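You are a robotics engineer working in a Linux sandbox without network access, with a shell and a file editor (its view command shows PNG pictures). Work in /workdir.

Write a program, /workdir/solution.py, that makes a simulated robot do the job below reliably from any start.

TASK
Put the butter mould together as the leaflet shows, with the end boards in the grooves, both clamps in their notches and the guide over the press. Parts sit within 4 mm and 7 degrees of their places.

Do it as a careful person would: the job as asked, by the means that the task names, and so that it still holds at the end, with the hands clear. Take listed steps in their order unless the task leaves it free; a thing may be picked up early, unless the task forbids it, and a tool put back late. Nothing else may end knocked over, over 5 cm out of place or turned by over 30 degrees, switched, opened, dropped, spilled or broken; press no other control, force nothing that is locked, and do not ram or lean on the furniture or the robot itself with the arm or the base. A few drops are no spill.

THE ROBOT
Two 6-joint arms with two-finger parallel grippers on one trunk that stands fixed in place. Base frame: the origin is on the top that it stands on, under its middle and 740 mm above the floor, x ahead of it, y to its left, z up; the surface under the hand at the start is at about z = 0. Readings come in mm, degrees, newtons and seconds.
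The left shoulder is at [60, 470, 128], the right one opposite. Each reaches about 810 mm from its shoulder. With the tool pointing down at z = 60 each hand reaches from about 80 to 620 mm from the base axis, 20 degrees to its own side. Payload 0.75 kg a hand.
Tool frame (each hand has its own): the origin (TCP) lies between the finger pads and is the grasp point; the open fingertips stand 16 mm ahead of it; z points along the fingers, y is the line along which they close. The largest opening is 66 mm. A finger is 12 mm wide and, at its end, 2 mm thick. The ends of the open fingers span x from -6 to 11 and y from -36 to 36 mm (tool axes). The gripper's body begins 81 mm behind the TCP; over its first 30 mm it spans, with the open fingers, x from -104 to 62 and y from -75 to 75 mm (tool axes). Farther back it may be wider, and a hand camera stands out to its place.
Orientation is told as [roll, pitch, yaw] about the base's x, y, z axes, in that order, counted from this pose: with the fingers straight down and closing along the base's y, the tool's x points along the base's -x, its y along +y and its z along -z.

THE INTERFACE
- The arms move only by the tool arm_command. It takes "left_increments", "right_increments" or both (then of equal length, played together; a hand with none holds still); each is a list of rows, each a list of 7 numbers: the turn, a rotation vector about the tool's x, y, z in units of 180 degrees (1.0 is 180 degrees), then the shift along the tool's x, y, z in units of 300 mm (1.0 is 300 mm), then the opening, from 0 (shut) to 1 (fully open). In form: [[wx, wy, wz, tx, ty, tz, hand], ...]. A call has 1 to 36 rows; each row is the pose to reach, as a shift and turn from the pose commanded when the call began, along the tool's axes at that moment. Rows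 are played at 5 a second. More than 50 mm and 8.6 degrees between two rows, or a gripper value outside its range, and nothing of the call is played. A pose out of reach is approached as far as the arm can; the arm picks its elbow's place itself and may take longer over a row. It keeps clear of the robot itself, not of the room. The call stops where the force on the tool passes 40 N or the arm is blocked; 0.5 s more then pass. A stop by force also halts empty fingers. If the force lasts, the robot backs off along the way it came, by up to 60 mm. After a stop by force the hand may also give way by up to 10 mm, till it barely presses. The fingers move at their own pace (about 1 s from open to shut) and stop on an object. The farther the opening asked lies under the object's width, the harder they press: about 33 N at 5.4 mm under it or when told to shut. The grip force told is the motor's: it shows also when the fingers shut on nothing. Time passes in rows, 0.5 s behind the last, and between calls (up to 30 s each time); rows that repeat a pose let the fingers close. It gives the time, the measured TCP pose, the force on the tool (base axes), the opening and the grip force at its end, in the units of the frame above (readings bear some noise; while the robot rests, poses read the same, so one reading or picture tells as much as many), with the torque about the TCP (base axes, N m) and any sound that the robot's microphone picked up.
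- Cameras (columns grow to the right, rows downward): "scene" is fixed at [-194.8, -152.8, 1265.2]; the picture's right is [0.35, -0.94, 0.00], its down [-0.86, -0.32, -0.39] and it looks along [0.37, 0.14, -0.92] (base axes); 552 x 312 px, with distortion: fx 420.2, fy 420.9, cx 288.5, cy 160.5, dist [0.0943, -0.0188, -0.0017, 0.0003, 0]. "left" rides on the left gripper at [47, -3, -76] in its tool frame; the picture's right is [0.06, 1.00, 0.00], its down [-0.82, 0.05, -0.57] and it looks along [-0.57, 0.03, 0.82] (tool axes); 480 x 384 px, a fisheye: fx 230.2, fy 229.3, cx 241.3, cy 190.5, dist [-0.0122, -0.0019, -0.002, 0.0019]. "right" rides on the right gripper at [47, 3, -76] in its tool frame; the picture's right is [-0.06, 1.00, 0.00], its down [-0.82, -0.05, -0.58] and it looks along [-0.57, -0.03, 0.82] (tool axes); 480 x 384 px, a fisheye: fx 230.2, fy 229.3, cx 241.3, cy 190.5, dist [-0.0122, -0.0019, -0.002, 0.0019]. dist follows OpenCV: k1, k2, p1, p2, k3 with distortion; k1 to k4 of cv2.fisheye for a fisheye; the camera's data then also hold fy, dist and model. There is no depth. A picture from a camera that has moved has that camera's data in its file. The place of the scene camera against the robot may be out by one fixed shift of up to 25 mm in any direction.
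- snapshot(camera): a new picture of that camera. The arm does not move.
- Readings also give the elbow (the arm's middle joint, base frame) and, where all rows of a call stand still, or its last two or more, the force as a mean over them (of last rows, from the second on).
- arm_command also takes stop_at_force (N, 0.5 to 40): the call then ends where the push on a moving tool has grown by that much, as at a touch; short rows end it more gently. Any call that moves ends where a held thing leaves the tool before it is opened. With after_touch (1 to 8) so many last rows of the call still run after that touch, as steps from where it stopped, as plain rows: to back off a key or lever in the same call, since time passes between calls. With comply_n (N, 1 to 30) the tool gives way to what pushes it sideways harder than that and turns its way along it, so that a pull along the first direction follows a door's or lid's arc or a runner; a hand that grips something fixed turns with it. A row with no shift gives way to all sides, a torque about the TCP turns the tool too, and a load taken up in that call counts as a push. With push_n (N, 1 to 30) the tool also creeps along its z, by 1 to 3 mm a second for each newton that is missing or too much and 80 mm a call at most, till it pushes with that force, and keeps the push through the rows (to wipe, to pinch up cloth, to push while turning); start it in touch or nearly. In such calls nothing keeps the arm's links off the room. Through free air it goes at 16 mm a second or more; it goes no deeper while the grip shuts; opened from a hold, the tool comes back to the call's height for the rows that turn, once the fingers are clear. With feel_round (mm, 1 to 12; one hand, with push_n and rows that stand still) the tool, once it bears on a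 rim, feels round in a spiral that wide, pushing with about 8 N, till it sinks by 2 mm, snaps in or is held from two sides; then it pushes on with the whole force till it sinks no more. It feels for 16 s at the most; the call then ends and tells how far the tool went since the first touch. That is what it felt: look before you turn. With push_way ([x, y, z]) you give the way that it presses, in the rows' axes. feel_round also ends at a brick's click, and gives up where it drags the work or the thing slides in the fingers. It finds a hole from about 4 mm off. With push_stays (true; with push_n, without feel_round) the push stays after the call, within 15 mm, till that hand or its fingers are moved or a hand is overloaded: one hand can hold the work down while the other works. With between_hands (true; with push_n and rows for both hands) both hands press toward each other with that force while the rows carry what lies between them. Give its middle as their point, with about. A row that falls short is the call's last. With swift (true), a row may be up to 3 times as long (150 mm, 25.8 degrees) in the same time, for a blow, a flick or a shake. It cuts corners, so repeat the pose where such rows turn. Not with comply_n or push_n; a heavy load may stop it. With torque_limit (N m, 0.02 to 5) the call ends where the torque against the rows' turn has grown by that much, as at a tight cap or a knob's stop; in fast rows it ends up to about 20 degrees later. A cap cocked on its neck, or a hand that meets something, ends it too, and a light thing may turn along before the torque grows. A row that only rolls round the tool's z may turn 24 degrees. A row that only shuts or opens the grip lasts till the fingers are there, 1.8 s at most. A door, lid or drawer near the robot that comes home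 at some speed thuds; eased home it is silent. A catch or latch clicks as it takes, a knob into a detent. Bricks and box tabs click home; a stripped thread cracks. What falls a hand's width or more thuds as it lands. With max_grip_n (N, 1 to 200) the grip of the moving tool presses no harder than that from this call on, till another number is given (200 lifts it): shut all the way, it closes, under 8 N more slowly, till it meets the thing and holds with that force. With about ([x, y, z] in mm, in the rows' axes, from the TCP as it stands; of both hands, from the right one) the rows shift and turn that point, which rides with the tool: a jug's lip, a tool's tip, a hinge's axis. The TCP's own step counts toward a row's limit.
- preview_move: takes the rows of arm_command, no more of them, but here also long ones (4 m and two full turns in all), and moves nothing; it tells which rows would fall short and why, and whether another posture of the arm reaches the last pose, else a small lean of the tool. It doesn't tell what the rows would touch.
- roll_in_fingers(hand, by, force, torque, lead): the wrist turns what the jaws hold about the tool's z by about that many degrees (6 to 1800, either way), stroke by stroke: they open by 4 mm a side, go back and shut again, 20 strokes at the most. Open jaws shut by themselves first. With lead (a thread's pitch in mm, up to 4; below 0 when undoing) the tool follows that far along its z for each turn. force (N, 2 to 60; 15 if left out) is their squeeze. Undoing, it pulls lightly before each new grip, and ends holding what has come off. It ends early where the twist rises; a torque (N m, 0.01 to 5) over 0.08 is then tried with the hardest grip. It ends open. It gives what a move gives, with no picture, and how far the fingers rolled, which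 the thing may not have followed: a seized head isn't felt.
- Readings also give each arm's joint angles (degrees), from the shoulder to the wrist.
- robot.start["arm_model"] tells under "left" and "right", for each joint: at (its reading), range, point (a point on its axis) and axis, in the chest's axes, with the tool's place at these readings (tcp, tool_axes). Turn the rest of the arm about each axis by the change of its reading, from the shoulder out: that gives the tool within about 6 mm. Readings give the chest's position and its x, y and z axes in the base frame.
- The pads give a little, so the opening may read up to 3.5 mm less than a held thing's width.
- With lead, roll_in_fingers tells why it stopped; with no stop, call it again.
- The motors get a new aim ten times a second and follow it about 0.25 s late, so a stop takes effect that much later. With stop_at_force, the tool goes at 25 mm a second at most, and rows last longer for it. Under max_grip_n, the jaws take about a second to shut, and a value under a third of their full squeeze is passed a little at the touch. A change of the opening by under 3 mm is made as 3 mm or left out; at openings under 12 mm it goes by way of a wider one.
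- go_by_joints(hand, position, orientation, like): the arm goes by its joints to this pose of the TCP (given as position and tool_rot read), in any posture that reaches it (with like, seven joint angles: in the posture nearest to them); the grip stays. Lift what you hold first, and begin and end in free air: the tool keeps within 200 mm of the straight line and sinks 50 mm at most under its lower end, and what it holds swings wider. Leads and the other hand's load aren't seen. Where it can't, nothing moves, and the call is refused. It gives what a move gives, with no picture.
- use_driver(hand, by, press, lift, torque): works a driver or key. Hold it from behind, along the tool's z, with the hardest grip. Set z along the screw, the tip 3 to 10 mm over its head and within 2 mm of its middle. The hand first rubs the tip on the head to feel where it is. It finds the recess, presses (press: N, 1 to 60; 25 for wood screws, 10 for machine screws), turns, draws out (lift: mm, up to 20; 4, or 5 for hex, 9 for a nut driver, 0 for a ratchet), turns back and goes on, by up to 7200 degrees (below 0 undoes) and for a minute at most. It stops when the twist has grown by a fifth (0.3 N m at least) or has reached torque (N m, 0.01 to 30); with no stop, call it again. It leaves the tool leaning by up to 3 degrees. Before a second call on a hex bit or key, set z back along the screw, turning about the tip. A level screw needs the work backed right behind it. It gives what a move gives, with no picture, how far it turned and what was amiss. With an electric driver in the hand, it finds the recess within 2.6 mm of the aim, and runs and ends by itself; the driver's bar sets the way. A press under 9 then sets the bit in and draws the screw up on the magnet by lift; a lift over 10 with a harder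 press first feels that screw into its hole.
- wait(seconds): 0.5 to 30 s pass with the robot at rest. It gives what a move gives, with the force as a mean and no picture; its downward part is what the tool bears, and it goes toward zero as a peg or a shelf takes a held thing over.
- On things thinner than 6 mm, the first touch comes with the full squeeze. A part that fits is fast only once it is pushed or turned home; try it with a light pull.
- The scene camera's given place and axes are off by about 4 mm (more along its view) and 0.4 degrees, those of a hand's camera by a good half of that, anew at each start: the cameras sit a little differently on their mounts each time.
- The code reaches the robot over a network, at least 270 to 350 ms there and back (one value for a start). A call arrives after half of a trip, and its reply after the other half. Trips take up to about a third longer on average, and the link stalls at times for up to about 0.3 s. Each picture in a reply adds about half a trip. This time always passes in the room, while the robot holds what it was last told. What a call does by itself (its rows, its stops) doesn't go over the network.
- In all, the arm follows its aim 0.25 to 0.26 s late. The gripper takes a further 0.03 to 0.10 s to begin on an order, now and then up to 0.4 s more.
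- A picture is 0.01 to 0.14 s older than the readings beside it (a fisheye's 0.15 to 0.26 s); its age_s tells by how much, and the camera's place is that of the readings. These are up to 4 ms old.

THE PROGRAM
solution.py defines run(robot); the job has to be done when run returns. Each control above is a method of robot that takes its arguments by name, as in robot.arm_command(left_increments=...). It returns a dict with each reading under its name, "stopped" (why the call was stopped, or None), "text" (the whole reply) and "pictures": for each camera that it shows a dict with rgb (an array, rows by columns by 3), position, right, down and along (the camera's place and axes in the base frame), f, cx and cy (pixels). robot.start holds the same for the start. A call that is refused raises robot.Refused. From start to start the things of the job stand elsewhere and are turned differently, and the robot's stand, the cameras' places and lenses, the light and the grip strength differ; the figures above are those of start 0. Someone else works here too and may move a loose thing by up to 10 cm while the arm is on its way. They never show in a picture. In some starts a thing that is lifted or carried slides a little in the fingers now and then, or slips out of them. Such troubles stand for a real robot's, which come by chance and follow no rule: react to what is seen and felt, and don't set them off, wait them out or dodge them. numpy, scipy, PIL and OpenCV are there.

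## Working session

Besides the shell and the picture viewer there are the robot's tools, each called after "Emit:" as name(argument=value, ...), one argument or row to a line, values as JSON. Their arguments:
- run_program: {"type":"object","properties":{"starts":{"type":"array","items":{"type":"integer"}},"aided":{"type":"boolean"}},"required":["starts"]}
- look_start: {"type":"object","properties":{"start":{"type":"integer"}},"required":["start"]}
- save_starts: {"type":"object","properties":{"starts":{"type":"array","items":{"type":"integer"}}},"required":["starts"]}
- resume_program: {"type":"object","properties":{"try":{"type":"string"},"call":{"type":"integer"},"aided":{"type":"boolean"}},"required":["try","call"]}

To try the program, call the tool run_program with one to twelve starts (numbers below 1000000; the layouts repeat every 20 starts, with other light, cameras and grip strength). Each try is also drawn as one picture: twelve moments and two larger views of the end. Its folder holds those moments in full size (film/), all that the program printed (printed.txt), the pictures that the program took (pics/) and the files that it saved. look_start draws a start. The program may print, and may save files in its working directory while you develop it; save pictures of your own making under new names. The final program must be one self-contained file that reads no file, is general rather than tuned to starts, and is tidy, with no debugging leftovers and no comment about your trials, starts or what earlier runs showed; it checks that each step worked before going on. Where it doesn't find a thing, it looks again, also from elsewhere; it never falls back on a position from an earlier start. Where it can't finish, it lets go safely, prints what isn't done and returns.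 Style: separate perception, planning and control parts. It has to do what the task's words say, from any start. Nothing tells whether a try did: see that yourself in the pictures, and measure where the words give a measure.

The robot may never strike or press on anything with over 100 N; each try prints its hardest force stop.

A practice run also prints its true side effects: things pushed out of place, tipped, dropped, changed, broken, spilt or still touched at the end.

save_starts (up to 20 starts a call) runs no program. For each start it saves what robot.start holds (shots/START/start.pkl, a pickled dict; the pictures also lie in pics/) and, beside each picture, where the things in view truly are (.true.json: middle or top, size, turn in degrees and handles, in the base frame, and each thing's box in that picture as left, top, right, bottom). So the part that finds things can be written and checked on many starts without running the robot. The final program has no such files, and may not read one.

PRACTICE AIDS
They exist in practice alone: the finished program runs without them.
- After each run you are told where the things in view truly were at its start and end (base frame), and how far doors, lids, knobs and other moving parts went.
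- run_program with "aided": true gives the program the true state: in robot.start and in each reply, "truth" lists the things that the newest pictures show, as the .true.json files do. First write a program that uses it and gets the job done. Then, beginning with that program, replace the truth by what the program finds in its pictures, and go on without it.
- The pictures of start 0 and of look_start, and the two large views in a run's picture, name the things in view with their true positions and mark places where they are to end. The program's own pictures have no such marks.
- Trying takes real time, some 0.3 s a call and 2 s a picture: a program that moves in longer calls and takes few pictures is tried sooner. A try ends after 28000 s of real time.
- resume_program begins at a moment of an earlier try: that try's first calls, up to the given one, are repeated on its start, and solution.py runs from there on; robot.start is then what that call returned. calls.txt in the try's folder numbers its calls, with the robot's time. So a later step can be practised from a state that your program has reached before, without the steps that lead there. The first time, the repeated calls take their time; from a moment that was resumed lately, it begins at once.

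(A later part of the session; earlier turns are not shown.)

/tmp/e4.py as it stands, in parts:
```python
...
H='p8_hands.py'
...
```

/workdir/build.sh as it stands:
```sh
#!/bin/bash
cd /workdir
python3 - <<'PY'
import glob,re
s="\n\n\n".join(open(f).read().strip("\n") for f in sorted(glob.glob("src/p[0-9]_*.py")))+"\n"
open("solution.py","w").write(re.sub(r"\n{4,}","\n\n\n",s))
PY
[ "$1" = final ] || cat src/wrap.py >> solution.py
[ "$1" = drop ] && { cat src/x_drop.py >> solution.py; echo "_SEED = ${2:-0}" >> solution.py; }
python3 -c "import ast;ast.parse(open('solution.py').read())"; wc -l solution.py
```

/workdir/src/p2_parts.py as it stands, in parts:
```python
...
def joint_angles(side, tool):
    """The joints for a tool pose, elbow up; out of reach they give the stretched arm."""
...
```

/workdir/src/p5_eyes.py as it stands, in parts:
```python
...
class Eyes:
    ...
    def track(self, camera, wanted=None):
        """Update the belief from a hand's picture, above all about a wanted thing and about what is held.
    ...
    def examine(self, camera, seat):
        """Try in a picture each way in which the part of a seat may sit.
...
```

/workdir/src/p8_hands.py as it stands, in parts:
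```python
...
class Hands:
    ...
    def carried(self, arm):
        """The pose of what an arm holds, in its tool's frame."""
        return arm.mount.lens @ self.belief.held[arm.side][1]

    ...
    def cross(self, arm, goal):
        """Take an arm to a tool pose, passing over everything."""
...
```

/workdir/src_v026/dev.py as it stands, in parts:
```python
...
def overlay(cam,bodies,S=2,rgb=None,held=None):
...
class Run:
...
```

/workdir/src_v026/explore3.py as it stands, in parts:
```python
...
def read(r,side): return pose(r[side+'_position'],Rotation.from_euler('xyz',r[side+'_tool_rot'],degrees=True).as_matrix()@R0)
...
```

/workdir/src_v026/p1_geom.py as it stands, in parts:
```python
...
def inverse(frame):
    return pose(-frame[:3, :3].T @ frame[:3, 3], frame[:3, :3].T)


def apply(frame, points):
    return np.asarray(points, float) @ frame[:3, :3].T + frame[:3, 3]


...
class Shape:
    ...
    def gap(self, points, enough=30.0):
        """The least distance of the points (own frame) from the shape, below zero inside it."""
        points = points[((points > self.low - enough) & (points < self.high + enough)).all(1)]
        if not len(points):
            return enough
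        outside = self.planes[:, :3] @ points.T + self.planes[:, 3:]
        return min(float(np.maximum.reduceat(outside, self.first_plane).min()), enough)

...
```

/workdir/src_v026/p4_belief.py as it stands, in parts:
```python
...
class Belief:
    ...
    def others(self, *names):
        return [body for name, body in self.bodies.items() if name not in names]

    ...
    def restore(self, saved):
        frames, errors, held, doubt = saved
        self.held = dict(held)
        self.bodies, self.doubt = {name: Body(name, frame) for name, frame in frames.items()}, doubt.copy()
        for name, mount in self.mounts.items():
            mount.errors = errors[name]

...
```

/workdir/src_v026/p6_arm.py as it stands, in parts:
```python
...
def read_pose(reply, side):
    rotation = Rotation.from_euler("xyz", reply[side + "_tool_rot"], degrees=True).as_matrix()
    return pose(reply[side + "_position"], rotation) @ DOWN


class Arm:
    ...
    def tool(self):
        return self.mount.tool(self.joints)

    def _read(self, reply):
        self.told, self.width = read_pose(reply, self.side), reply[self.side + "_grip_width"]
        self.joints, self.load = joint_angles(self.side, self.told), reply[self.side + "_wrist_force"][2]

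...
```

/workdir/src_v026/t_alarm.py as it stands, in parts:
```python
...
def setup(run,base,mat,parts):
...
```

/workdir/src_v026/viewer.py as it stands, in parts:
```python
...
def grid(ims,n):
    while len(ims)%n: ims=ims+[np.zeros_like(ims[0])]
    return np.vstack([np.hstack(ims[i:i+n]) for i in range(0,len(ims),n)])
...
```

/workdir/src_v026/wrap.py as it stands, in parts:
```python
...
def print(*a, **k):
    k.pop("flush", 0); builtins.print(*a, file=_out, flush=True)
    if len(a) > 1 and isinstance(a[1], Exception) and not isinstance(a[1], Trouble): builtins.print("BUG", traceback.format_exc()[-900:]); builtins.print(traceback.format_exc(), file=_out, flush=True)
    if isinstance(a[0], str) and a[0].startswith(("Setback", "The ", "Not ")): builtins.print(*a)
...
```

```bash
cd /workdir; grep -v "^    #" runs/029_start182/trace.txt | cut -c1-190 | head -120
```

```text
  #5 v0 t252 r 3.5s d[-0.7 -0.9 -0.7] SIDE2  |base <0.64>  |end 1 <0.73>  hold [-31.3   0.4  59.4] [ -1.3 -52.1   0.9]
Setback: the end 1 has swung in the fingers
== put_down []
  #8 v1 t266 r 0.3s d[ 0.2 -5.9  1.1]   |end 1 <0.71>  hold [-31.2   0.5  59.7] [ -1.4 -52.    1. ]
  #10 v2 t269 r 0.4s d[ 0.3 -0.1  0.1]   |end 1 <0.69>  hold [-30.6   0.5  59.9] [ -1.4 -51.8   1. ]
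  #16 v3 t280 r 0.5s d[-0.2 -0.3  0.1]   |end 1 <0.90> 
  #20 v4 t296 l 1.2s d[ 0.2  0.3 -0. ] SIDE2  |base <0.60> 
== fit_part ['end']
  #23 v5 t308 r 1.1s d[ 1.4 -1.7 -0.5] SIDE2  |end 1 <0.99> 
== take ['end 1']
  #26 v6 t314 r 1.0s d[ 0.1 -0.   0.2] SIDE2 PRESS  |end 1 <0.99> 
  #30 v7 t323 r 0.8s d[ 0.3  0.2 -0.1] SIDE2  |end 1 <0.90>  hold [ 8.8  0.1 50.6] [   0.6   -6.3 -179.8]
  #32 v8 t331 r 0.9s d[ 1.2 -1.3  0.2] SIDE2  |base <0.55>  |end 1 <0.66>  hold [10.9  0.  56.2] [   0.3  -11.9 -179.8]
side 2: examined q0.87 margin -33
Setback: the side 2 no longer stands upright
== put_down []
  #35 v9 t340 r 0.8s d[ 0.  -0.2 -0.7] SIDE2  |end 1 <0.96>  hold [11.6 -0.  57. ] [   0.2  -15.4 -179.8]
  #37 v10 t344 r 0.3s d[-0.1 -0.1 -0. ]   |end 1 <0.96>  hold [11.6 -0.  57. ] [   0.2  -15.3 -179.8]
  #43 v11 t354 r 1.2s d[0.1 0.3 0.1] SIDE2  |end 1 <0.99> 
  #47 v12 t368 l 1.8s d[-0.2 -0.3  0.1] SIDE2  |base <0.60> 
== fit_part ['end']
  #50 v13 t382 r 1.6s d[-0.1 -0.4 -0.1] SIDE2  |end 1 <1.00> 
== take ['end 1']
  #53 v14 t388 r 1.2s d[0.2 0.1 0.2] SIDE2  |end 1 <0.99> 
  #57 v15 t397 r 0.5s d[0.2 0.2 0.1] SIDE2  |end 1 <0.98>  hold [ 9.4 -0.1 51.6] [  -0.1   -6.4 -179.7]
  #59 v16 t403 r 1.4s d[-0.5  0.1  0.1] SIDE2  |base <0.65>  |end 1 <0.81>  hold [ 9.2 -0.1 51.5] [  -0.1   -6.6 -179.7]
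  #61 v17 t407 r 1.0s d[ 0.1 -0.1  0.3] SIDE2  |base <0.56>  |end 1 <0.80>  hold [ 9.4 -0.  51.5] [  -0.1   -6.4 -179.7]
  #63 v18 t410 r 1.4s d[ 0.2 -0.2 -0.2] SIDE1 SIDE2  |base <0.71>  |end 1 <0.85>  hold [ 9.5 -0.  51.6] [  -0.1   -6.4 -179.8]
   -- line_up (65.0,)  None off [ 0.2  0.3 72. ] ends [ 0.2  0.3 72. ] [ 0.2  0.3 71.9]
   -- sink (60.0,)  False off [-2.   1.4 65.8] ends [-2.   1.6 66. ] [-2.   1.3 65.6]
  #67 v19 t418 r 1.7s d[-0.   0.2  0.3] BASE SIDE1 SIDE2  |base <0.68>  |end 1 <0.81>  hold [ 9.6 -0.1 51.5] [  -0.1   -7.  -179.6]
   -- pass_gate (65.0,) [0. 0.] False off [-1.7  1.6 66. ] ends [-1.7  1.8 65.8] [-1.7  1.3 66.3]
  #69 v20 t422 r 1.6s d[-0.1  0.  -0.3] SIDE2  |base <0.55>  |end 1 <0.77>  hold [ 9.4 -0.1 51.8] [  -0.1   -7.3 -179.7]
  #70 v21 t422 r 1.4s d[-0.1  0.1  0.4] SIDE2  |base <0.58>  |end 1 <0.81>  hold [ 9.6 -0.1 51.6] [  -0.1   -7.6 -179.7]
  #75 v22 t432 r 1.4s d[ 0.  -0.2 -0.4] SIDE1 SIDE2  |base <0.72>  |end 1 <0.85>  hold [ 9.7 -0.1 51.8] [  -0.1   -7.7 -179.7]
  #79 v23 t438 r 1.3s d[ 0.4 -0.1 -0.1] SIDE2  |base <0.56>  |end 1 <0.83>  hold [ 9.7 -0.1 51.7] [  -0.1   -7.8 -179.7]
   -- line_up (65.0,)  None off [-0.   0.4 67.3] ends [-0.   0.4 67.2] [-0.   0.4 67.4]
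   -- sink (60.0,)  False off [-2.5  1.9 66.2] ends [-2.5  2.  66.6] [-2.5  1.9 65.8]
  #83 v24 t446 r 1.9s d[-0.3  0.2  0.1] BASE SIDE1 SIDE2  |base <0.66>  |end 1 <0.83>  hold [ 9.7 -0.  51.6] [  -0.1   -7.7 -179.7]
   -- pass_gate (65.0,) [0. 0.] False off [-2.8  1.9 66.4] ends [-2.8  1.9 66.9] [-2.8  1.8 65.9]
  #85 v25 t450 r 1.2s d[-0.1 -0.1  0. ] SIDE2  |base <0.56>  |end 1 <0.82>  hold [ 9.9 -0.  51.5] [  -0.    -8.3 -179.7]
  #86 v26 t450 r 1.5s d[-0.1  0.2  0.5] SIDE2  |base <0.58>  |end 1 <0.80>  hold [ 9.8 -0.  51.5] [  -0.    -8.4 -179.8]
  #91 v27 t460 r 2.1s d[ 0.2 -0.2 -0.5] BASE SIDE1 SIDE2  |base <0.69>  |end 1 <0.81>  hold [ 9.9 -0.  51.5] [   0.    -8.4 -179.7]
  #93 v28 t464 r 1.8s d[ 0.   0.1 -0. ] BASE SIDE1 SIDE2  |base <0.69>  |end 1 <0.82>  hold [ 9.9 -0.  51.5] [   0.    -8.4 -179.7]
   -- line_up (65.0,)  None off [-0.1  0.4 66.6] ends [-0.1  0.5 66.7] [-0.1  0.2 66.6]
   -- sink (60.0,)  False off [-2.2  0.6 66.1] ends [-2.2  0.6 66.4] [-2.2  0.6 65.9]
  #95 v29 t468 r 1.1s d[-0.  -0.1 -0.1] BASE SIDE1 SIDE2  |base <0.68>  |end 1 <0.80>  hold [10.  -0.1 51.6] [   0.    -8.8 -179.7]
   -- pass_gate (65.0,) [0.  1.1] False off [-1.7  1.6 66. ] ends [-1.7  1.7 66. ] [-1.7  1.5 66. ]
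  #97 v30 t472 r 1.3s d[-0.1 -0.   0.1] BASE SIDE1 SIDE2  |base <0.70>  |end 1 <0.86>  hold [10.  -0.  51.5] [   0.    -8.9 -179.7]
side 1: examined q0.90 margin 6
  #98 v31 t472 r 1.3s d[-0.   0.2  0.8] SIDE1 SIDE2  |base <0.72>  |end 1 <0.85>  hold [10.  -0.  51.6] [   0.    -8.9 -179.7]
  #101 v32 t478 r 1.3s d[ 0.2 -0.1 -0.6] BASE SIDE1 SIDE2  |base <0.68>  |end 1 <0.87>  hold [10.  -0.  51.6] [   0.    -9.  -179.7]
  #105 v33 t484 r 1.3s d[ 0.1  0.  -0.2] BASE SIDE1 SIDE2  |base <0.69>  |end 1 <0.83>  hold [10.  -0.  51.5] [   0.    -9.  -179.7]
   -- line_up (65.0,)  None off [-0.3  0.7 74.2] ends [-0.3  0.6 74.3] [-0.3  0.8 74.1]
   -- sink (60.0,)  False off [-2.   1.  65.8] ends [-2.   0.9 66. ] [-2.   1.  65.6]
  #109 v34 t492 r 1.5s d[-0.1  0.  -0.1] BASE SIDE1 SIDE2  |base <0.69>  |end 1 <0.80>  hold [10.3 -0.  51.2] [  -0.   -10.9 -179.6]
   -- pass_gate (65.0,) [ 0.  -1.1] False off [-0.6 -0.2 65.7] ends [-0.6 -0.2 64.6] [-0.6 -0.2 66.8]
  #111 v35 t496 r 1.9s d[-0.3  0.   0.1] SIDE1 SIDE2  |base <0.71>  |end 1 <0.82>  hold [10.3 -0.  51.2] [   0.   -11.2 -179.6]
side 1: examined q0.92 margin 5
  #113 v36 t500 r 1.5s d[-0. -0.  0.] BASE SIDE1 SIDE2  |base <0.67>  |end 1 <0.81>  hold [10.3 -0.  51.3] [   0.   -11.2 -179.7]
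  #116 v37 t506 r 1.2s d[-0.  -0.2 -0. ] BASE SIDE1 SIDE2  |base <0.67>  |end 1 <0.83>  hold [10.4 -0.  51.3] [   0.   -11.2 -179.7]
   -- line_up (65.0,)  None off [-0.5  0.3 73.2] ends [-0.5  0.3 73.3] [-0.5  0.4 73.2]
   -- sink (60.0,)  False off [-0.9  0.5 66.9] ends [-0.9  0.7 67.1] [-0.9  0.3 66.7]
  #120 v38 t512 r 1.2s d[ 0.1 -0.1 -0.1] BASE SIDE1 SIDE2  |base <0.65>  |end 1 <0.78>  hold [10.4 -0.  51.3] [   0.   -11.3 -179.7]
   -- pass_gate (65.0,) [1.3 0. ] False off [ 0.6  0.6 66.9] ends [ 0.6  0.7 67. ] [ 0.6  0.4 66.7]
  #122 v39 t516 r 1.3s d[-0.2  0.1  0.3] BASE SIDE1 SIDE2  |base <0.67>  |end 1 <0.83>  hold [10.5 -0.  51.5] [   0.   -11.3 -179.7]
side 1: examined q0.86 margin 7
  #124 v40 t520 r 1.2s d[ 0.  -0.2 -0.2] BASE SIDE1 SIDE2  |base <0.67>  |end 1 <0.84>  hold [10.5 -0.  51.4] [   0.1  -11.4 -179.7]
   -- line_up (65.0,)  None off [-0.3 -0.7 73.8] ends [-0.3 -0.9 73.7] [-0.3 -0.6 73.8]
   -- sink (60.0,)  False off [-3.2  1.2 66.3] ends [-3.1  1.2 66.6] [-3.2  1.1 65.9]
  #129 v41 t529 r 1.3s d[0.1 0.  0. ] BASE SIDE1 SIDE2  |base <0.69>  |end 1 <0.80>  hold [10.6 -0.1 51.2] [  -0.1  -12.2 -179.6]
   -- pass_gate (65.0,) [-1.3  0. ] False off [-3.8  1.2 66.4] ends [-3.8  1.2 66.1] [-3.8  1.1 66.6]
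  #131 v42 t533 r 1.0s d[-0.2  0.1  0.1] SIDE2  |base <0.56>  |end 1 <0.80>  hold [10.6 -0.1 51.1] [  -0.1  -12.2 -179.6]
  #133 v43 t536 r 0.9s d[ 0.  -0.3  0.1] SIDE2  |base <0.56>  |end 1 <0.83>  hold [10.6 -0.1 51.2] [  -0.2  -12.3 -179.6]
  #137 v44 t542 r 0.9s d[-0.2  0.3 -0. ] SIDE2  |base <0.58>  |end 1 <0.78>  hold [10.7 -0.  51.2] [  -0.1  -12.3 -179.6]
   -- line_up (65.0,)  None off [-1.3  0.4 68.4] ends [-1.2  0.4 68. ] [-1.3  0.4 68.8]
   -- sink (60.0,)  False off [-2.7  0.6 67.1] ends [-2.7  0.6 67.5] [-2.7  0.5 66.7]
  #141 v45 t549 r 0.9s d[0.3 0.1 0.1] SIDE2  |base <0.57>  |end 1 <0.79>  hold [10.8 -0.1 51. ] [  -0.2  -12.9 -179.6]
   -- pass_gate (65.0,) [0. 2.] False off [-1.7  3.  67.4] ends [-1.7  3.1 67.1] [-1.7  3.  67.6]
  #143 v46 t553 r 1.1s d[-0.2  0.1  0.1] SIDE2  |base <0.62>  |end 1 <0.81>  hold [10.7 -0.1 51. ] [  -0.2  -13.  -179.6]
  #145 v47 t556 r 0.8s d[ 0.  -0.  -0.1] SIDE2  |base <0.64>  |end 1 <0.84>  hold [10.7 -0.  51.1] [  -0.2  -13.1 -179.6]
  #148 v48 t560 r 0.8s d[ 0.1 -0.   0.1] SIDE2  |base <0.60>  |end 1 <0.87>  hold [10.8 -0.  51.1] [  -0.2  -13.1 -179.6]
   -- line_up (65.0,)  None off [-0.1  0.2 74.4] ends [-0.1  0.2 74.6] [-0.1  0.2 74.2]
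   -- sink (60.0,)  False off [-2.   0.6 68.4] ends [-2.   0.7 68.7] [-2.   0.6 68.2]
  #152 v49 t567 r 0.9s d[ 0.2 -0.  -0.1] SIDE2  |base <0.59>  |end 1 <0.82>  hold [11.  -0.1 51. ] [  -0.2  -13.5 -179.6]
   -- pass_gate (65.0,) [ 0. -2.] False off [-1.8 -1.  68.4] ends [-1.8 -0.9 68.3] [-1.8 -1.1 68.4]
  #154 v50 t570 r 0.9s d[-0.1  0.1  0. ] SIDE2  |base <0.59>  |end 1 <0.85>  hold [10.8 -0.1 51. ] [  -0.2  -13.5 -179.6]
Setback: the end 1 doesn't go in
== put_down []
  #157 v51 t578 r 0.6s d[ 0.6 -0.4 -1.1] SIDE2  |end 1 <1.00>  hold [10.9 -0.1 51.2] [  -0.1  -13.6 -179.6]
  #159 v52 t581 r 0.5s d[-0.   0.2 -0.2] SIDE2  |end 1 <1.00>  hold [10.9 -0.  51.2] [  -0.1  -13.5 -179.7]
  #165 v53 t592 r 1.3s d[-0.   0.2 -0.1] SIDE2  |end 1 <0.99> 
  #169 v54 t606 l 0.9s d[-0.3 -0.3 -0.3] SIDE2  |base <0.61> 
== fit_part ['end']
  #172 v55 t618 r 0.8s d[ 0.1 -0.8  0.5] SIDE2  |end 1 <1.00> 
== take ['end 1']
  #175 v56 t622 r 0.9s d[ 0.4  0.9 -0.2] SIDE2  |end 1 <0.99> 
  #179 v57 t631 r 0.5s d[-0.1 -0.1 -0.1] SIDE2  |end 1 <0.98>  hold [ 9.2 -0.1 52. ] [  -0.2   -6.3 -179.8]
  #181 v58 t637 r 0.9s d[-0.8  0.1  0.2] SIDE2  |base <0.67>  |end 1 <0.83>  hold [ 9.1 -0.1 52.2] [  -0.2   -6.2 -179.8]
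  #183 v59 t640 r 0.8s d[ 0.  -0.2  0.3] SIDE2  |base <0.61>  |end 1 <0.83>  hold [ 9.2 -0.1 52.1] [  -0.2   -6.3 -179.8]
  #185 v60 t643 r 0.9s d[-0.  -0.  -0.1] SIDE2  |base <0.59>  |end 1 <0.83>  hold [ 9.1 -0.1 52.2] [  -0.2   -6.2 -179.8]
   -- line_up (65.0,)  None off [ 0.3 -0.  74.1] ends [ 0.3 -0.1 74.1] [ 0.3  0.1 74.2]
   -- sink (60.0,)  False off [-2.3  0.8 67.9] ends [-2.3  0.8 68.2] [-2.3  0.8 67.5]
  #190 v61 t652 r 0.9s d[0.1 0.2 0.1] SIDE2  |base <0.59>  |end 1 <0.84>  hold [ 9.3 -0.1 52.1] [  -0.3   -7.  -179.6]
   -- pass_gate (65.0,) [0. 0.] False off [-1.8  1.  68. ] ends [-1.8  1.1 67.9] [-1.8  0.9 68.2]
  #192 v62 t656 r 1.1s d[ 0.1 -0.1 -0.1] SIDE2  |base <0.57>  |end 1 <0.85>  hold [ 9.4 -0.1 52. ] [  -0.2   -7.3 -179.7]
  #193 v63 t656 r 0.9s d[0.  0.2 0.3] SIDE2  |base <0.55>  |end 1 <0.86>  hold [ 9.4 -0.1 52.1] [  -0.1   -7.3 -179.7]
  #196 v64 t662 r 0.8s d[-0.  -0.2  0.1] SIDE2  |base <0.55>  |end 1 <0.84>  hold [ 9.4 -0.1 52.2] [  -0.1   -7.3 -179.7]
   -- line_up (65.0,)  None off [ 0.1  0.3 68.6] ends [ 0.1  0.4 68.4] [ 0.1  0.3 68.9]
   -- sink (60.0,)  False off [-3.3  1.7 67.6] ends [-3.3  1.8 68.1] [-3.3  1.6 67.1]
  #199 v65 t667 r 0.9s d[ 0.1  0.  -0. ] SIDE2  |base <0.55>  |end 1 <0.81>  hold [ 9.8 -0.1 51.8] [  -0.4   -9.4 -179.5]
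   -- pass_gate (65.0,) [0. 0.] False off [-1.9  1.6 67.6] ends [-1.9  1.9 66.8] [-1.9  1.4 68.5]
  #201 v66 t670 r 0.9s d[-0.1  0.  -0.2] SIDE2  |base <0.56>  |end 1 <0.82>  hold [ 9.7 -0.1 51.7] [  -0.4   -9.4 -179.6]
  #202 v67 t670 r 0.9s d[-0.1  0.2  0.3] SIDE2  |base <0.56>  |end 1 <0.83>  hold [ 9.7 -0.1 51.7] [  -0.4   -9.5 -179.6]
  #205 v68 t676 r 1.2s d[ 0.  -0.2 -0.4] BASE SIDE1 SIDE2  |base <0.59>  |end 1 <0.84>  hold [ 9.8 -0.1 51.8] [  -0.3   -9.5 -179.6]
   -- line_up (65.0,)  None off [-0.6  0.  73. ] ends [-0.6 -0.  73.1] [-0.6  0.1 72.8]
   -- sink (60.0,)  False off [-2.2  0.8 67.6] ends [-2.2  0.6 67.9] [-2.2  1.  67.3]
  #209 v69 t684 r 1.2s d[-0.  -0.1 -0. ] BASE SIDE1 SIDE2  |base <0.59>  |end 1 <0.80>  hold [10.2 -0.1 51.6] [  -0.3  -11.1 -179.7]
   -- pass_gate (65.0,) [0.  1.1] False off [-1.   1.9 67.5] ends [-1.   1.8 66.7] [-1.   2.1 68.3]
  #211 v70 t687 r 1.4s d[-0. -0.  0.] BASE SIDE1 SIDE2  |base <0.64>  |end 1 <0.81>  hold [10.1 -0.1 51.8] [  -0.2  -11.1 -179.7]
```

View /workdir/runs/029_start182/film.png

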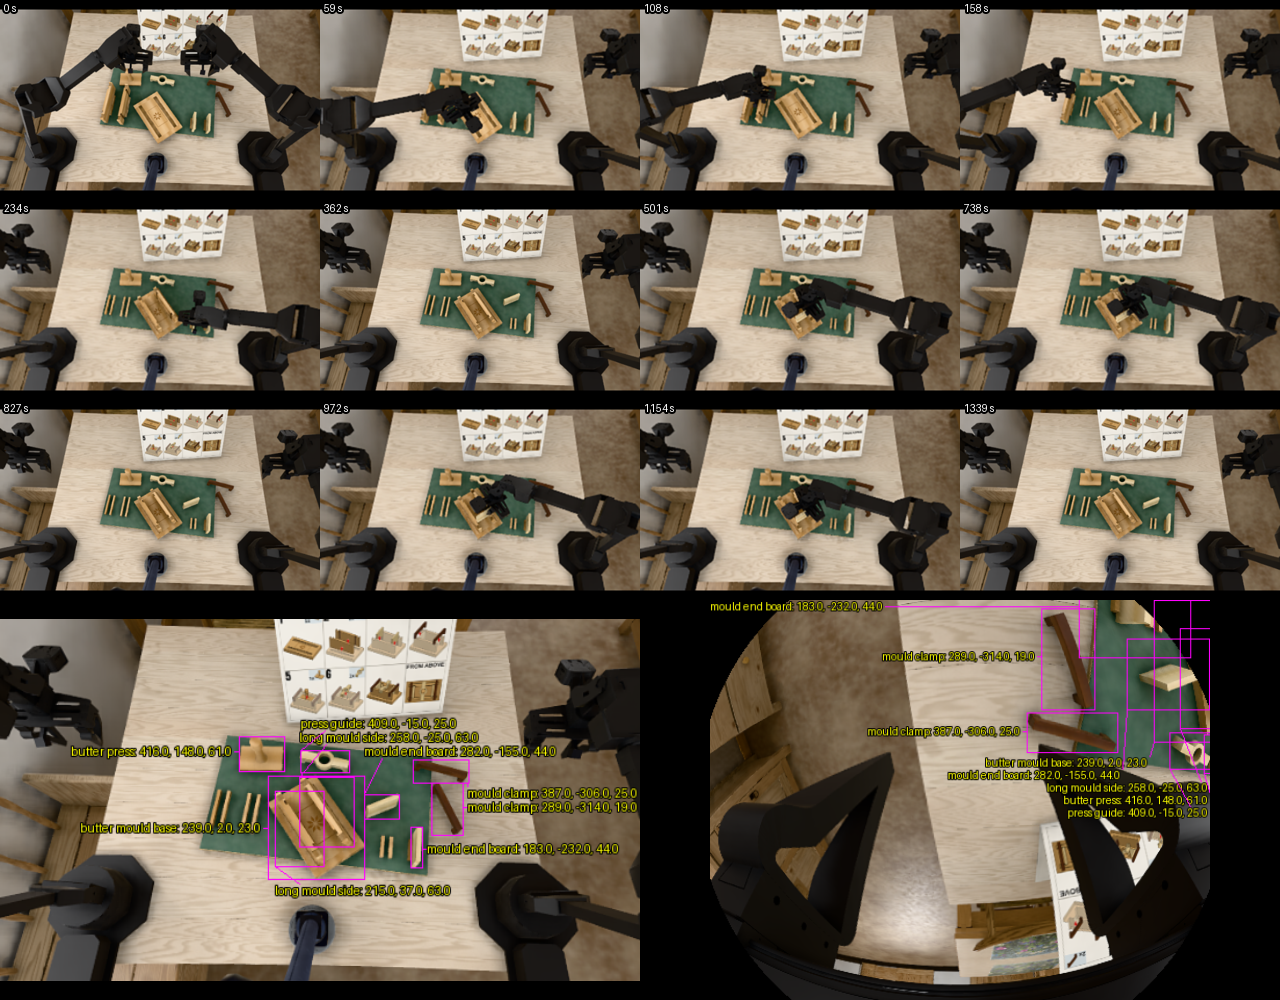

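```bash
cd /workdir && export OMP_NUM_THREADS=1 && cat > /tmp/t1.py <<'EOF'
exec(open('src/t_alarm.py').read().split("if __name__")[0])
run='026_start182'
B,E,cam=setup(run,(238,2,35),(306,-8,-96),{'side -y':'side 2','side +y':'side 1'})
ims=[]
for rep in range(2):
  for n in (104,109,113,121,124):
    c=cam(n); v=E.track(c,'base' if n in (104,109,124) else None)
    if rep:
        print(n,c.name,{k:bool(x) for k,x in v.items()})
        for seat in E.seated:
            r=E.examine(c,seat); print('    ',seat,(r[0],round(r[1],2)) if r else None)
        ims.append(lab(overlay(c,B.others(),1),n))
cv2.imwrite('view/a.png',grid(ims,3))
R=Run('029_start182') if 0 else None
EOF
python3 /tmp/t1.py; sed -n '69,112p' runs/028_start182/trace.txt | cut -c1-170; sed -n '/^def ways_to_sit/,/^def ways_to_hang/p' src/p5_eyes.py
```

```text
104 left {'mat': False, 'base': True, 'side 2': True, 'side 1': True}
     side -y (array([ -9. ,  -7.7,  -2.1,  -0.9, -31. , -50.5, -25.3]), np.float64(0.82))
     side +y (array([ -6.8, -19.5, -14.9, -21. , -32.2, -15.7, -11.6]), np.float64(0.75))
109 left {'mat': True, 'base': True, 'side 2': True, 'side 1': True}
     side -y (array([ 16.6,  -7.5,   7.1,   4.7, -23.2, -39.3,   5.2]), np.float64(0.96))
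     side +y (array([  7.6,  -7.7,   5.5,  -3.2, -24.1, -34.1,  -9.1]), np.float64(0.92))
113 right {'mat': True, 'base': True, 'side 2': True, 'side 1': True}
     side -y None
     side +y (array([ -0.6,  -2.4,  -5.4,  -4.1, -21.5,  -6.9,   1.2]), np.float64(0.95))
121 right {'mat': False, 'base': True, 'side 1': True}
     side -y None
     side +y (array([ -0.6,  -1.5,  -6.6,  -2. ,  -1.6,  -4.5, -10. ]), np.float64(0.77))
124 right {'mat': True, 'base': True, 'side 2': False, 'side 1': False}
     side -y (array([-24.8, -19.7, -24.6, -24.4,   2.7, -14.6, -17.4]), np.float64(0.75))
     side +y (array([-41.9, -37.2, -37.1, -48. , -19.3, -51.3,  -7.5]), np.float64(0.38))
== fit_part ['side']
    #55 l n17 at[259.3 234.8 137.5] miss[-0.7 -1.7  2.2][-0.9  0.  -0.3] F[ 0.4 -1.   2.9] w66.0
  #56 v14 t141 l 0.4s d[-1.5  1.1  1.7]   |side 2 <0.95> 
== take ['side 2']
    #57 opening 54 -> 54.0 f0.0 at[259.2 236.8 138.4]
    #58 l n4 at[261.6 235.3 113.7] miss[ 0.8 -0.6  0.4][-0.2 -0.   0. ] F[ 0.3 -0.2  3.9] w54.0
  #59 v15 t145 l 0.5s d[ 0.  -0.2 -0.4]   |side 2 <0.95> 
    #60 l n8 at[260.8 234.7  70.2] miss[-0.  -1.1  0.8][0.2 0.  0.3] F[0.6 0.6 3.8] w54.0
    #61 opening 0 -> 13.5 f23.3 at[260.1 234.9  69. ]
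    #62 l n6 at[258.2 237.1  99.6] miss[-2.   2.1 -1.4][ 0.2  0.2 -0.5] F[ 0.  -2.8 -7.5] w13.5
  #63 v16 t154 l 0.4s d[0.2 0.4 0. ]   |side 2 <0.90>  hold [-0.6  0.3 57.5] [-0.2  0.3 -0.2]
    #65 l n44 at[244.9 -33.6 112.2] miss[ 0.6 -1.6 -7.3][ 0.8 -0.1  0.2] F[  6.8 -16.6   0.5] w13.5
  #66 v17 t166 l 0.4s d[ 1.8  0.9 -0.6]   |base <0.90>  |side 2 <0.83>  hold [-0.6  0.3 58. ] [-0.3  0.6 -0.2]
    #67 l n6 at[245.8 -29.5 109.9] miss[ 0.5  1.4 -0.6][-0.1 -0.1  0.1] F[  6.9 -17.9  -0.6] w13.5
  #68 v18 t169 l 0.7s d[ 0.3 -0.2  0.3]   |base <0.89>  |side 2 <0.84>  hold [-0.6  0.2 58.3] [-0.4  0.8 -0.2]
    #69 l n1 at[246.3 -30.1 110.7] miss[1.  0.6 2.5][-0.1 -0.2  0.2] F[  4.9 -11.9  -0.4] w13.5
  #70 v19 t172 l 0.7s d[ 0.1 -0.1 -0. ]   |base <0.87>  |side 2 <0.84>  hold [-0.6  0.2 58.4] [-0.4  0.9 -0.2]
    #71 l n1 at[245.4 -31.2 111. ] miss[ 0.1 -0.4  2.6][-0.3  0.1 -0.3] F[  4.  -10.1   0.2] w13.5
    #72 l n1 at[245.8 -31.2 110.7] miss[ 0.5 -0.4  2.3][-0.4  0.1 -0. ] F[  5.4 -11.8   0. ] w13.5
    #73 l n1 at[244.4 -30.9 110.8] miss[-0.9 -0.1  2.5][-0.1 -0.2  0.1] F[-0.5  1.3 -3.3] w13.5
  #74 v20 t178 l 0.9s d[0.2 0.1 0. ]   |base <0.87>  |side 2 <0.85>  hold [-0.6  0.2 58.6] [-0.5  1.  -0.2]
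    #75 l n1 at[245.8 -30.4 111.2] miss[0.5 0.4 2.7][-0.  -0.1  0.1] F[ 0.9 -2.9 -0.8] w13.5
   -- line_up (9.0,)  None off [ 0.6 -0.1 20.2] ends [ 0.6 -0.2 20.1] [ 0.6 -0.  20.2]
    #76 l n3T at[246.  -30.9 108.9] miss[ 0.6 -0.1  1.7][-0.2 -0.2 -0.1] F[  4.4 -10.1   0.7] w13.5
    #77 l n3T at[246.2 -31.2 108.3] miss[ 0.7 -0.4  3.4][-0.4 -0.2 -0.1] F[ 3.2 -6.   1.1] w13.5
    #78 l n3T at[246.2 -31.3 101.1] miss[ 0.8 -0.4 -3.2][-0.  -0.  -0.2] F[0.  2.1 1.1] w13.5
    #79 l n3T at[246.3 -31.4  96.4] miss[ 0.8 -0.5 -0.7][0.3 0.  0.1] F[-0.1  0.   1.7] w13.5
   -- sink (4.5,)  True off [ 0.5 -0.6  5.4] ends [ 0.5 -0.7  5.2] [ 0.5 -0.5  5.6]
    #80 l n3T at[249.4 -29.   90.7] miss[-1.6 -1.7 -2.8][ 0.   0.1 -0.1] F[  7.  -16.2   0.2] w13.5
   -- sink (4.0,)  True off [-2.4 -0.3 -0.3] ends [-2.4 -0.2 -0.1] [-2.4 -0.5 -0.4]
    #81 l n7T at[246.2 -30.5  87.2] miss[-0.5 -0.2 -0.8][ 0.3  0.4 -0.2] F[-4.5 11.2 -2.4] w13.5
   -- sink (4.0,)  True off [-0.7  0.7  1.7] ends [-0.7  1.   1.9] [-0.7  0.3  1.5]
  #82 v21 t192 l 0.8s d[-0.1 -0.1 -0.3]   |base <0.89>  |side 2 <0.86>  hold [-0.6  0.1 58.6] [-0.5  1.1 -0.2]
   -- pass_gate (9.0,) [0. 0.] True off [1.4 0.7 1.3] ends [1.4 1.  1.2] [1.4 0.4 1.4]
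   -- sink (3.5,)  True off [1.4 0.7 1.3] ends [1.4 1.  1.2] [1.4 0.4 1.4]
   -- descend (2.5,)  True off [1.4 0.7 1.3] ends [1.4 1.  1.2] [1.4 0.4 1.4]
    #84 opening 38 -> 37.5 f0.1 at[246.  -30.5  87.1]
    #85 l n7 at[245.9 -28.9 132.6] miss[-0.1  1.6 -2.5][ 0.4  0.1 -0. ] F[-0.4 -1.  -4.2] w37.5
    #86 l n2 at[245.8 -29.2 149.6] miss[-0.1 -0.3  1.9][-0.3 -0.2  0.2] F[ 0.5  1.2 -4. ] w66.0
  #87 v22 t201 l 0.5s d[-0.3 -0.3 -0. ]   |base <0.94> 
side 2: examined q0.96 margin 8
== fit_part ['end']
    #88 l n28 at[318.8 450.8 241.2] miss[-1.2  0.8  3.2][-1.2 -0.5 -0.1] F[ 7.  -0.6  4.5] w66.0
    #89 r n22 at[ 164.4 -164.6  125.5] miss[ 0.4  2.1 -0.6][-0.3 -0.8  0.2] F[0.5 1.4 3.7] w66.0
def ways_to_sit(kind):
    """Poses of a part in its seat's frame: first the right one, then riding on a rim, leaning, or turned over."""
    sizes = {"side": (90, 0, 9), "clamp": (SLOT_Y, CLAMP_LEG, 8), "guide": (SLOT_Y + 7, 0, 12)}
    span, level, rim = sizes.get(kind, (50, 0, 10))
    ways = [np.eye(4), shift(z=rim)]
    if kind in ("side", "clamp", "guide"):
        slant = math.degrees(rim / span / 2)
        ways += [shift(z=level + rim / 2) @ turn("y", angle) @ shift(z=-level) for angle in (-slant, slant)]
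    if kind == "side":
        ways += [shift(z=6.0) @ turn("x", angle) @ shift(z=-4.5) for angle in (-17, 17)] + [turn("z", 180)]
    if kind == "end":
        ways += [shift(x, 0, 39) @ turn("y", 90) @ pose(-SHAPES[kind].middle) for x in (-4, 0, 4)]
    if kind == "guide":
        ways.append(shift(z=GUIDE_LEG + SHAPES[kind].high[2]) @ turn("x", 180))
    return ways


def ways_to_hang(shape, carried):
```

View /workdir/view/a.png

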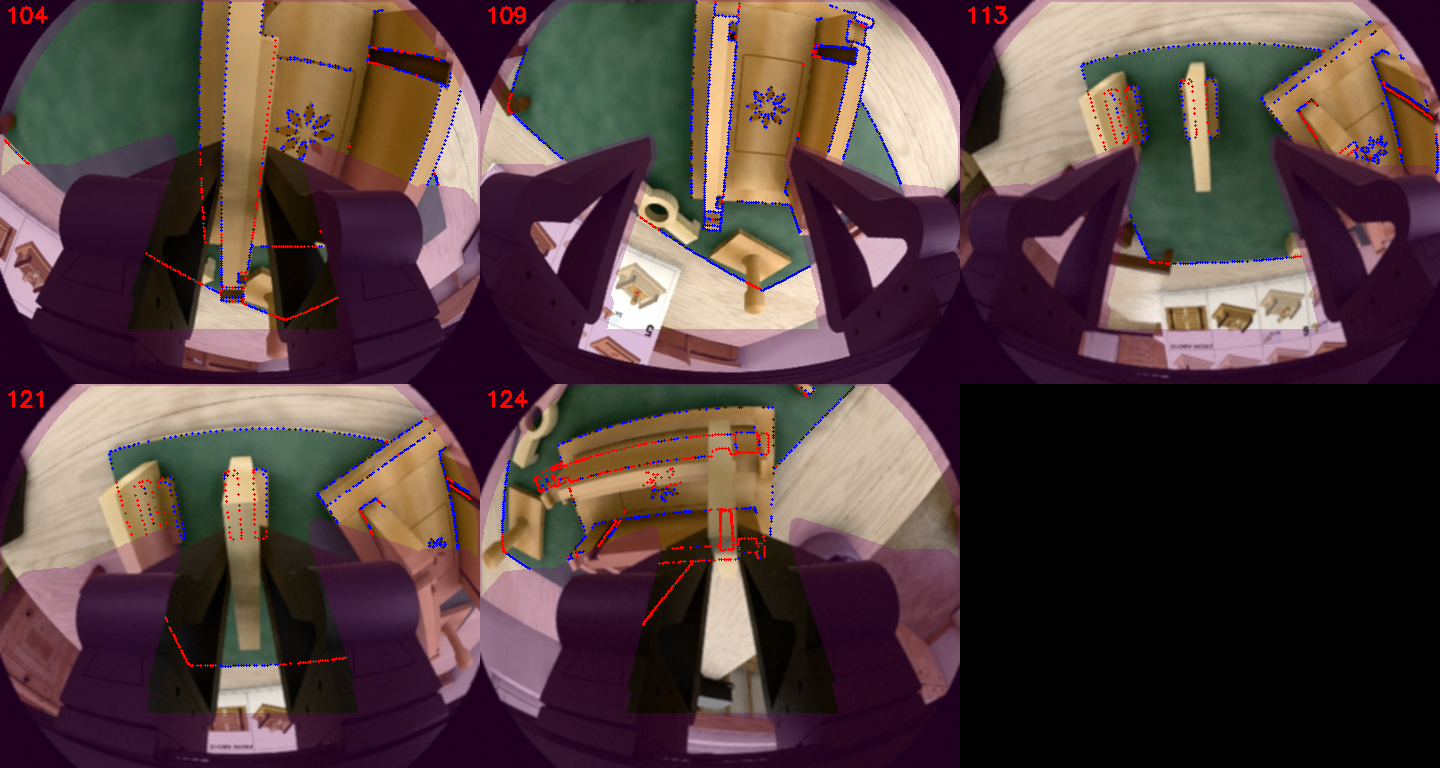

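```bash
cd /workdir && export OMP_NUM_THREADS=1 && sed -n '/    def raised/,$p' src/p6_arm.py; cat > /tmp/t2.py <<'EOF'
exec(open('src/dev.py').read())
np.set_printoptions(precision=1)
def go(run,v):
    R=Run(run); i,saved,w,pre=R.views[v]; R.B.restore(saved); B=R.B; H=R.job.hands
    side=[s for s in B.held][0]; arm=H.arms[side]; name=B.held[side][0]
    arm._read(R.log[i-1][2]); 
    i2,saved2,_,_=R.views[v+1]; goal=arm.mount.tool(joint_angles(side,read_pose(R.log[i2-1][2],side)))
    paths=[]; arm.follow=lambda p,touching=False: paths.append(p)
    H.cross(arm,goal); out=[]
    for j in paths[0]:
        F=arm.mount.tool(j)@H.carried(arm); pts=apply(F,B[name].shape.skin)
        g={b.name:b.shape.gap(apply(inverse(b.frame),pts),80.) for b in B.others(name,'mat')}; k=min(g,key=g.get)
        print(arm.mount.tool(j)[:3,3],'low %.0f'%pts[:,2].min(),k,'%.0f'%g[k])
go('028_start182',25)
EOF
python3 /tmp/t2.py
```

```text
    def raised(self, tool, height):
        """The tool pose that much higher, drawn in toward the shoulder as far as the arm needs."""
        inward = unit((shoulder(self.side) - tool[:3, 3]) * (1, 1, 0))
        for way in range(0, 200, 4):
            higher = pose(way * inward + (0, 0, height)) @ tool
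            joints = self.mount.joints(higher)
            if joints[2] > 26 and joints[4] < 121:
                break
        return higher

    def travel(self, goal, cruise, step=40.0):
        """Go to a tool pose by way of a height: up, across by the joints, and down."""
        ends = []
        for tool in (self.tool, goal):
            rise = max(cruise - tool[2, 3], 0.0)
            ends.append([self.mount.joints(self.raised(tool, rise * k / 6) if k and rise else tool) for k in range(7)])
        corners = np.array([self.joints] + ends[0][1:] + ends[1][::-1])
        speeds = np.array([9.0, 9.0, 9.0, 6.0, 6.0, 5.2])
        length = np.concatenate([[0.0], np.cumsum(np.linalg.norm(np.diff(corners, axis=0) * speeds, axis=1) + 1e-6)])
        count = int(length[-1] / step) + 3
        pace = np.minimum(np.minimum(np.arange(count) + 1.0, count - np.arange(count)), 3.0)
        way = np.cumsum(pace) / pace.sum() * length[-1]
        self.follow(list(np.array([np.interp(way, length, column) for column in corners.T]).T))

    def relax(self):
        """Stop pressing on whatever the tool touches."""
        self.lead = np.zeros(6)
        goal = tool_pose(self.side, self.joints - self.sag)
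        self._play(between(self.command, goal, int(distance(self.command, goal)[0] / 10) + 1))

    def set_opening(self, opening):
        """Open or shut the fingers, and wait till they are there."""
        rows = 2 + int(abs(opening - self.width) / 13)
        self.opening = opening
        self._play([self.command] * rows)


[ 164.3 -167.9  100.8] low 50 base 36
[ 164.3 -167.9  112.3] low 62 base 36
[ 164.3 -167.9  129.4] low 79 base 43
[ 164.3 -167.9  146.4] low 96 side 2 53
[ 164.3 -167.9  163.1] low 113 side 2 53
[ 164.3 -167.9  179.5] low 129 side 2 53
[ 164.5 -165.6  188.8] low 138 side 2 52
[ 165.  -160.4  189.6] low 139 side 2 49
[ 165.5 -155.2  190.4] low 139 side 2 46
[ 166.1 -150.   191. ] low 139 side 2 42
[ 166.6 -144.8  191.7] low 140 side 2 40
[ 167.2 -139.6  192.2] low 140 side 2 40
[ 167.8 -134.4  192.6] low 140 side 2 40
[ 168.4 -129.2  193. ] low 140 side 2 40
[ 169.  -124.   193.4] low 140 side 2 40
[ 169.6 -118.9  193.6] low 140 side 2 40
[ 170.2 -113.7  193.8] low 141 side 2 40
[ 170.9 -108.5  193.9] low 141 side 2 40
[ 171.5 -103.3  194. ] low 140 side 2 40
[172.1 -98.1 194. ] low 140 side 2 40
[172.7 -93.  193.9] low 140 side 2 40
[173.3 -87.8 193.7] low 140 side 2 40
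[174.  -82.6 193.5] low 140 side 2 40
[174.6 -77.5 193.2] low 140 side 1 39
[175.2 -72.4 192.9] low 140 side 1 39
[175.7 -67.3 192.5] low 139 side 1 39
[176.3 -62.2 192. ] low 139 side 1 39
[176.9 -57.1 191.5] low 139 side 1 38
[177.4 -52.  190.9] low 139 side 1 38
[177.9 -47.  190.2] low 138 side 1 38
[178.4 -42.  189.5] low 138 side 1 37
[178.9 -37.  188.7] low 137 side 1 37
[179.  -35.5 182.9] low 131 side 1 31
[179.  -35.5 177.6] low 126 side 1 26
```

```bash
cd /workdir && ./build.sh final && awk 'length>120{print FNR}' solution.py; python3 -m pyflakes solution.py 2>/dev/null | head; grep -n "open(\|pickle\|_STATE\|trace\|truth\|upset(" solution.py | head; md5sum solution.py; cp solution.py solution_v030.py; rm -rf src_v030; cp -r src src_v030; diff solution_v026.py solution.py | grep -c '^[<>]'
```

```text
2816 solution.py
a150cef53e51f2b064a9f87cdb178c9b  solution.py
106
```

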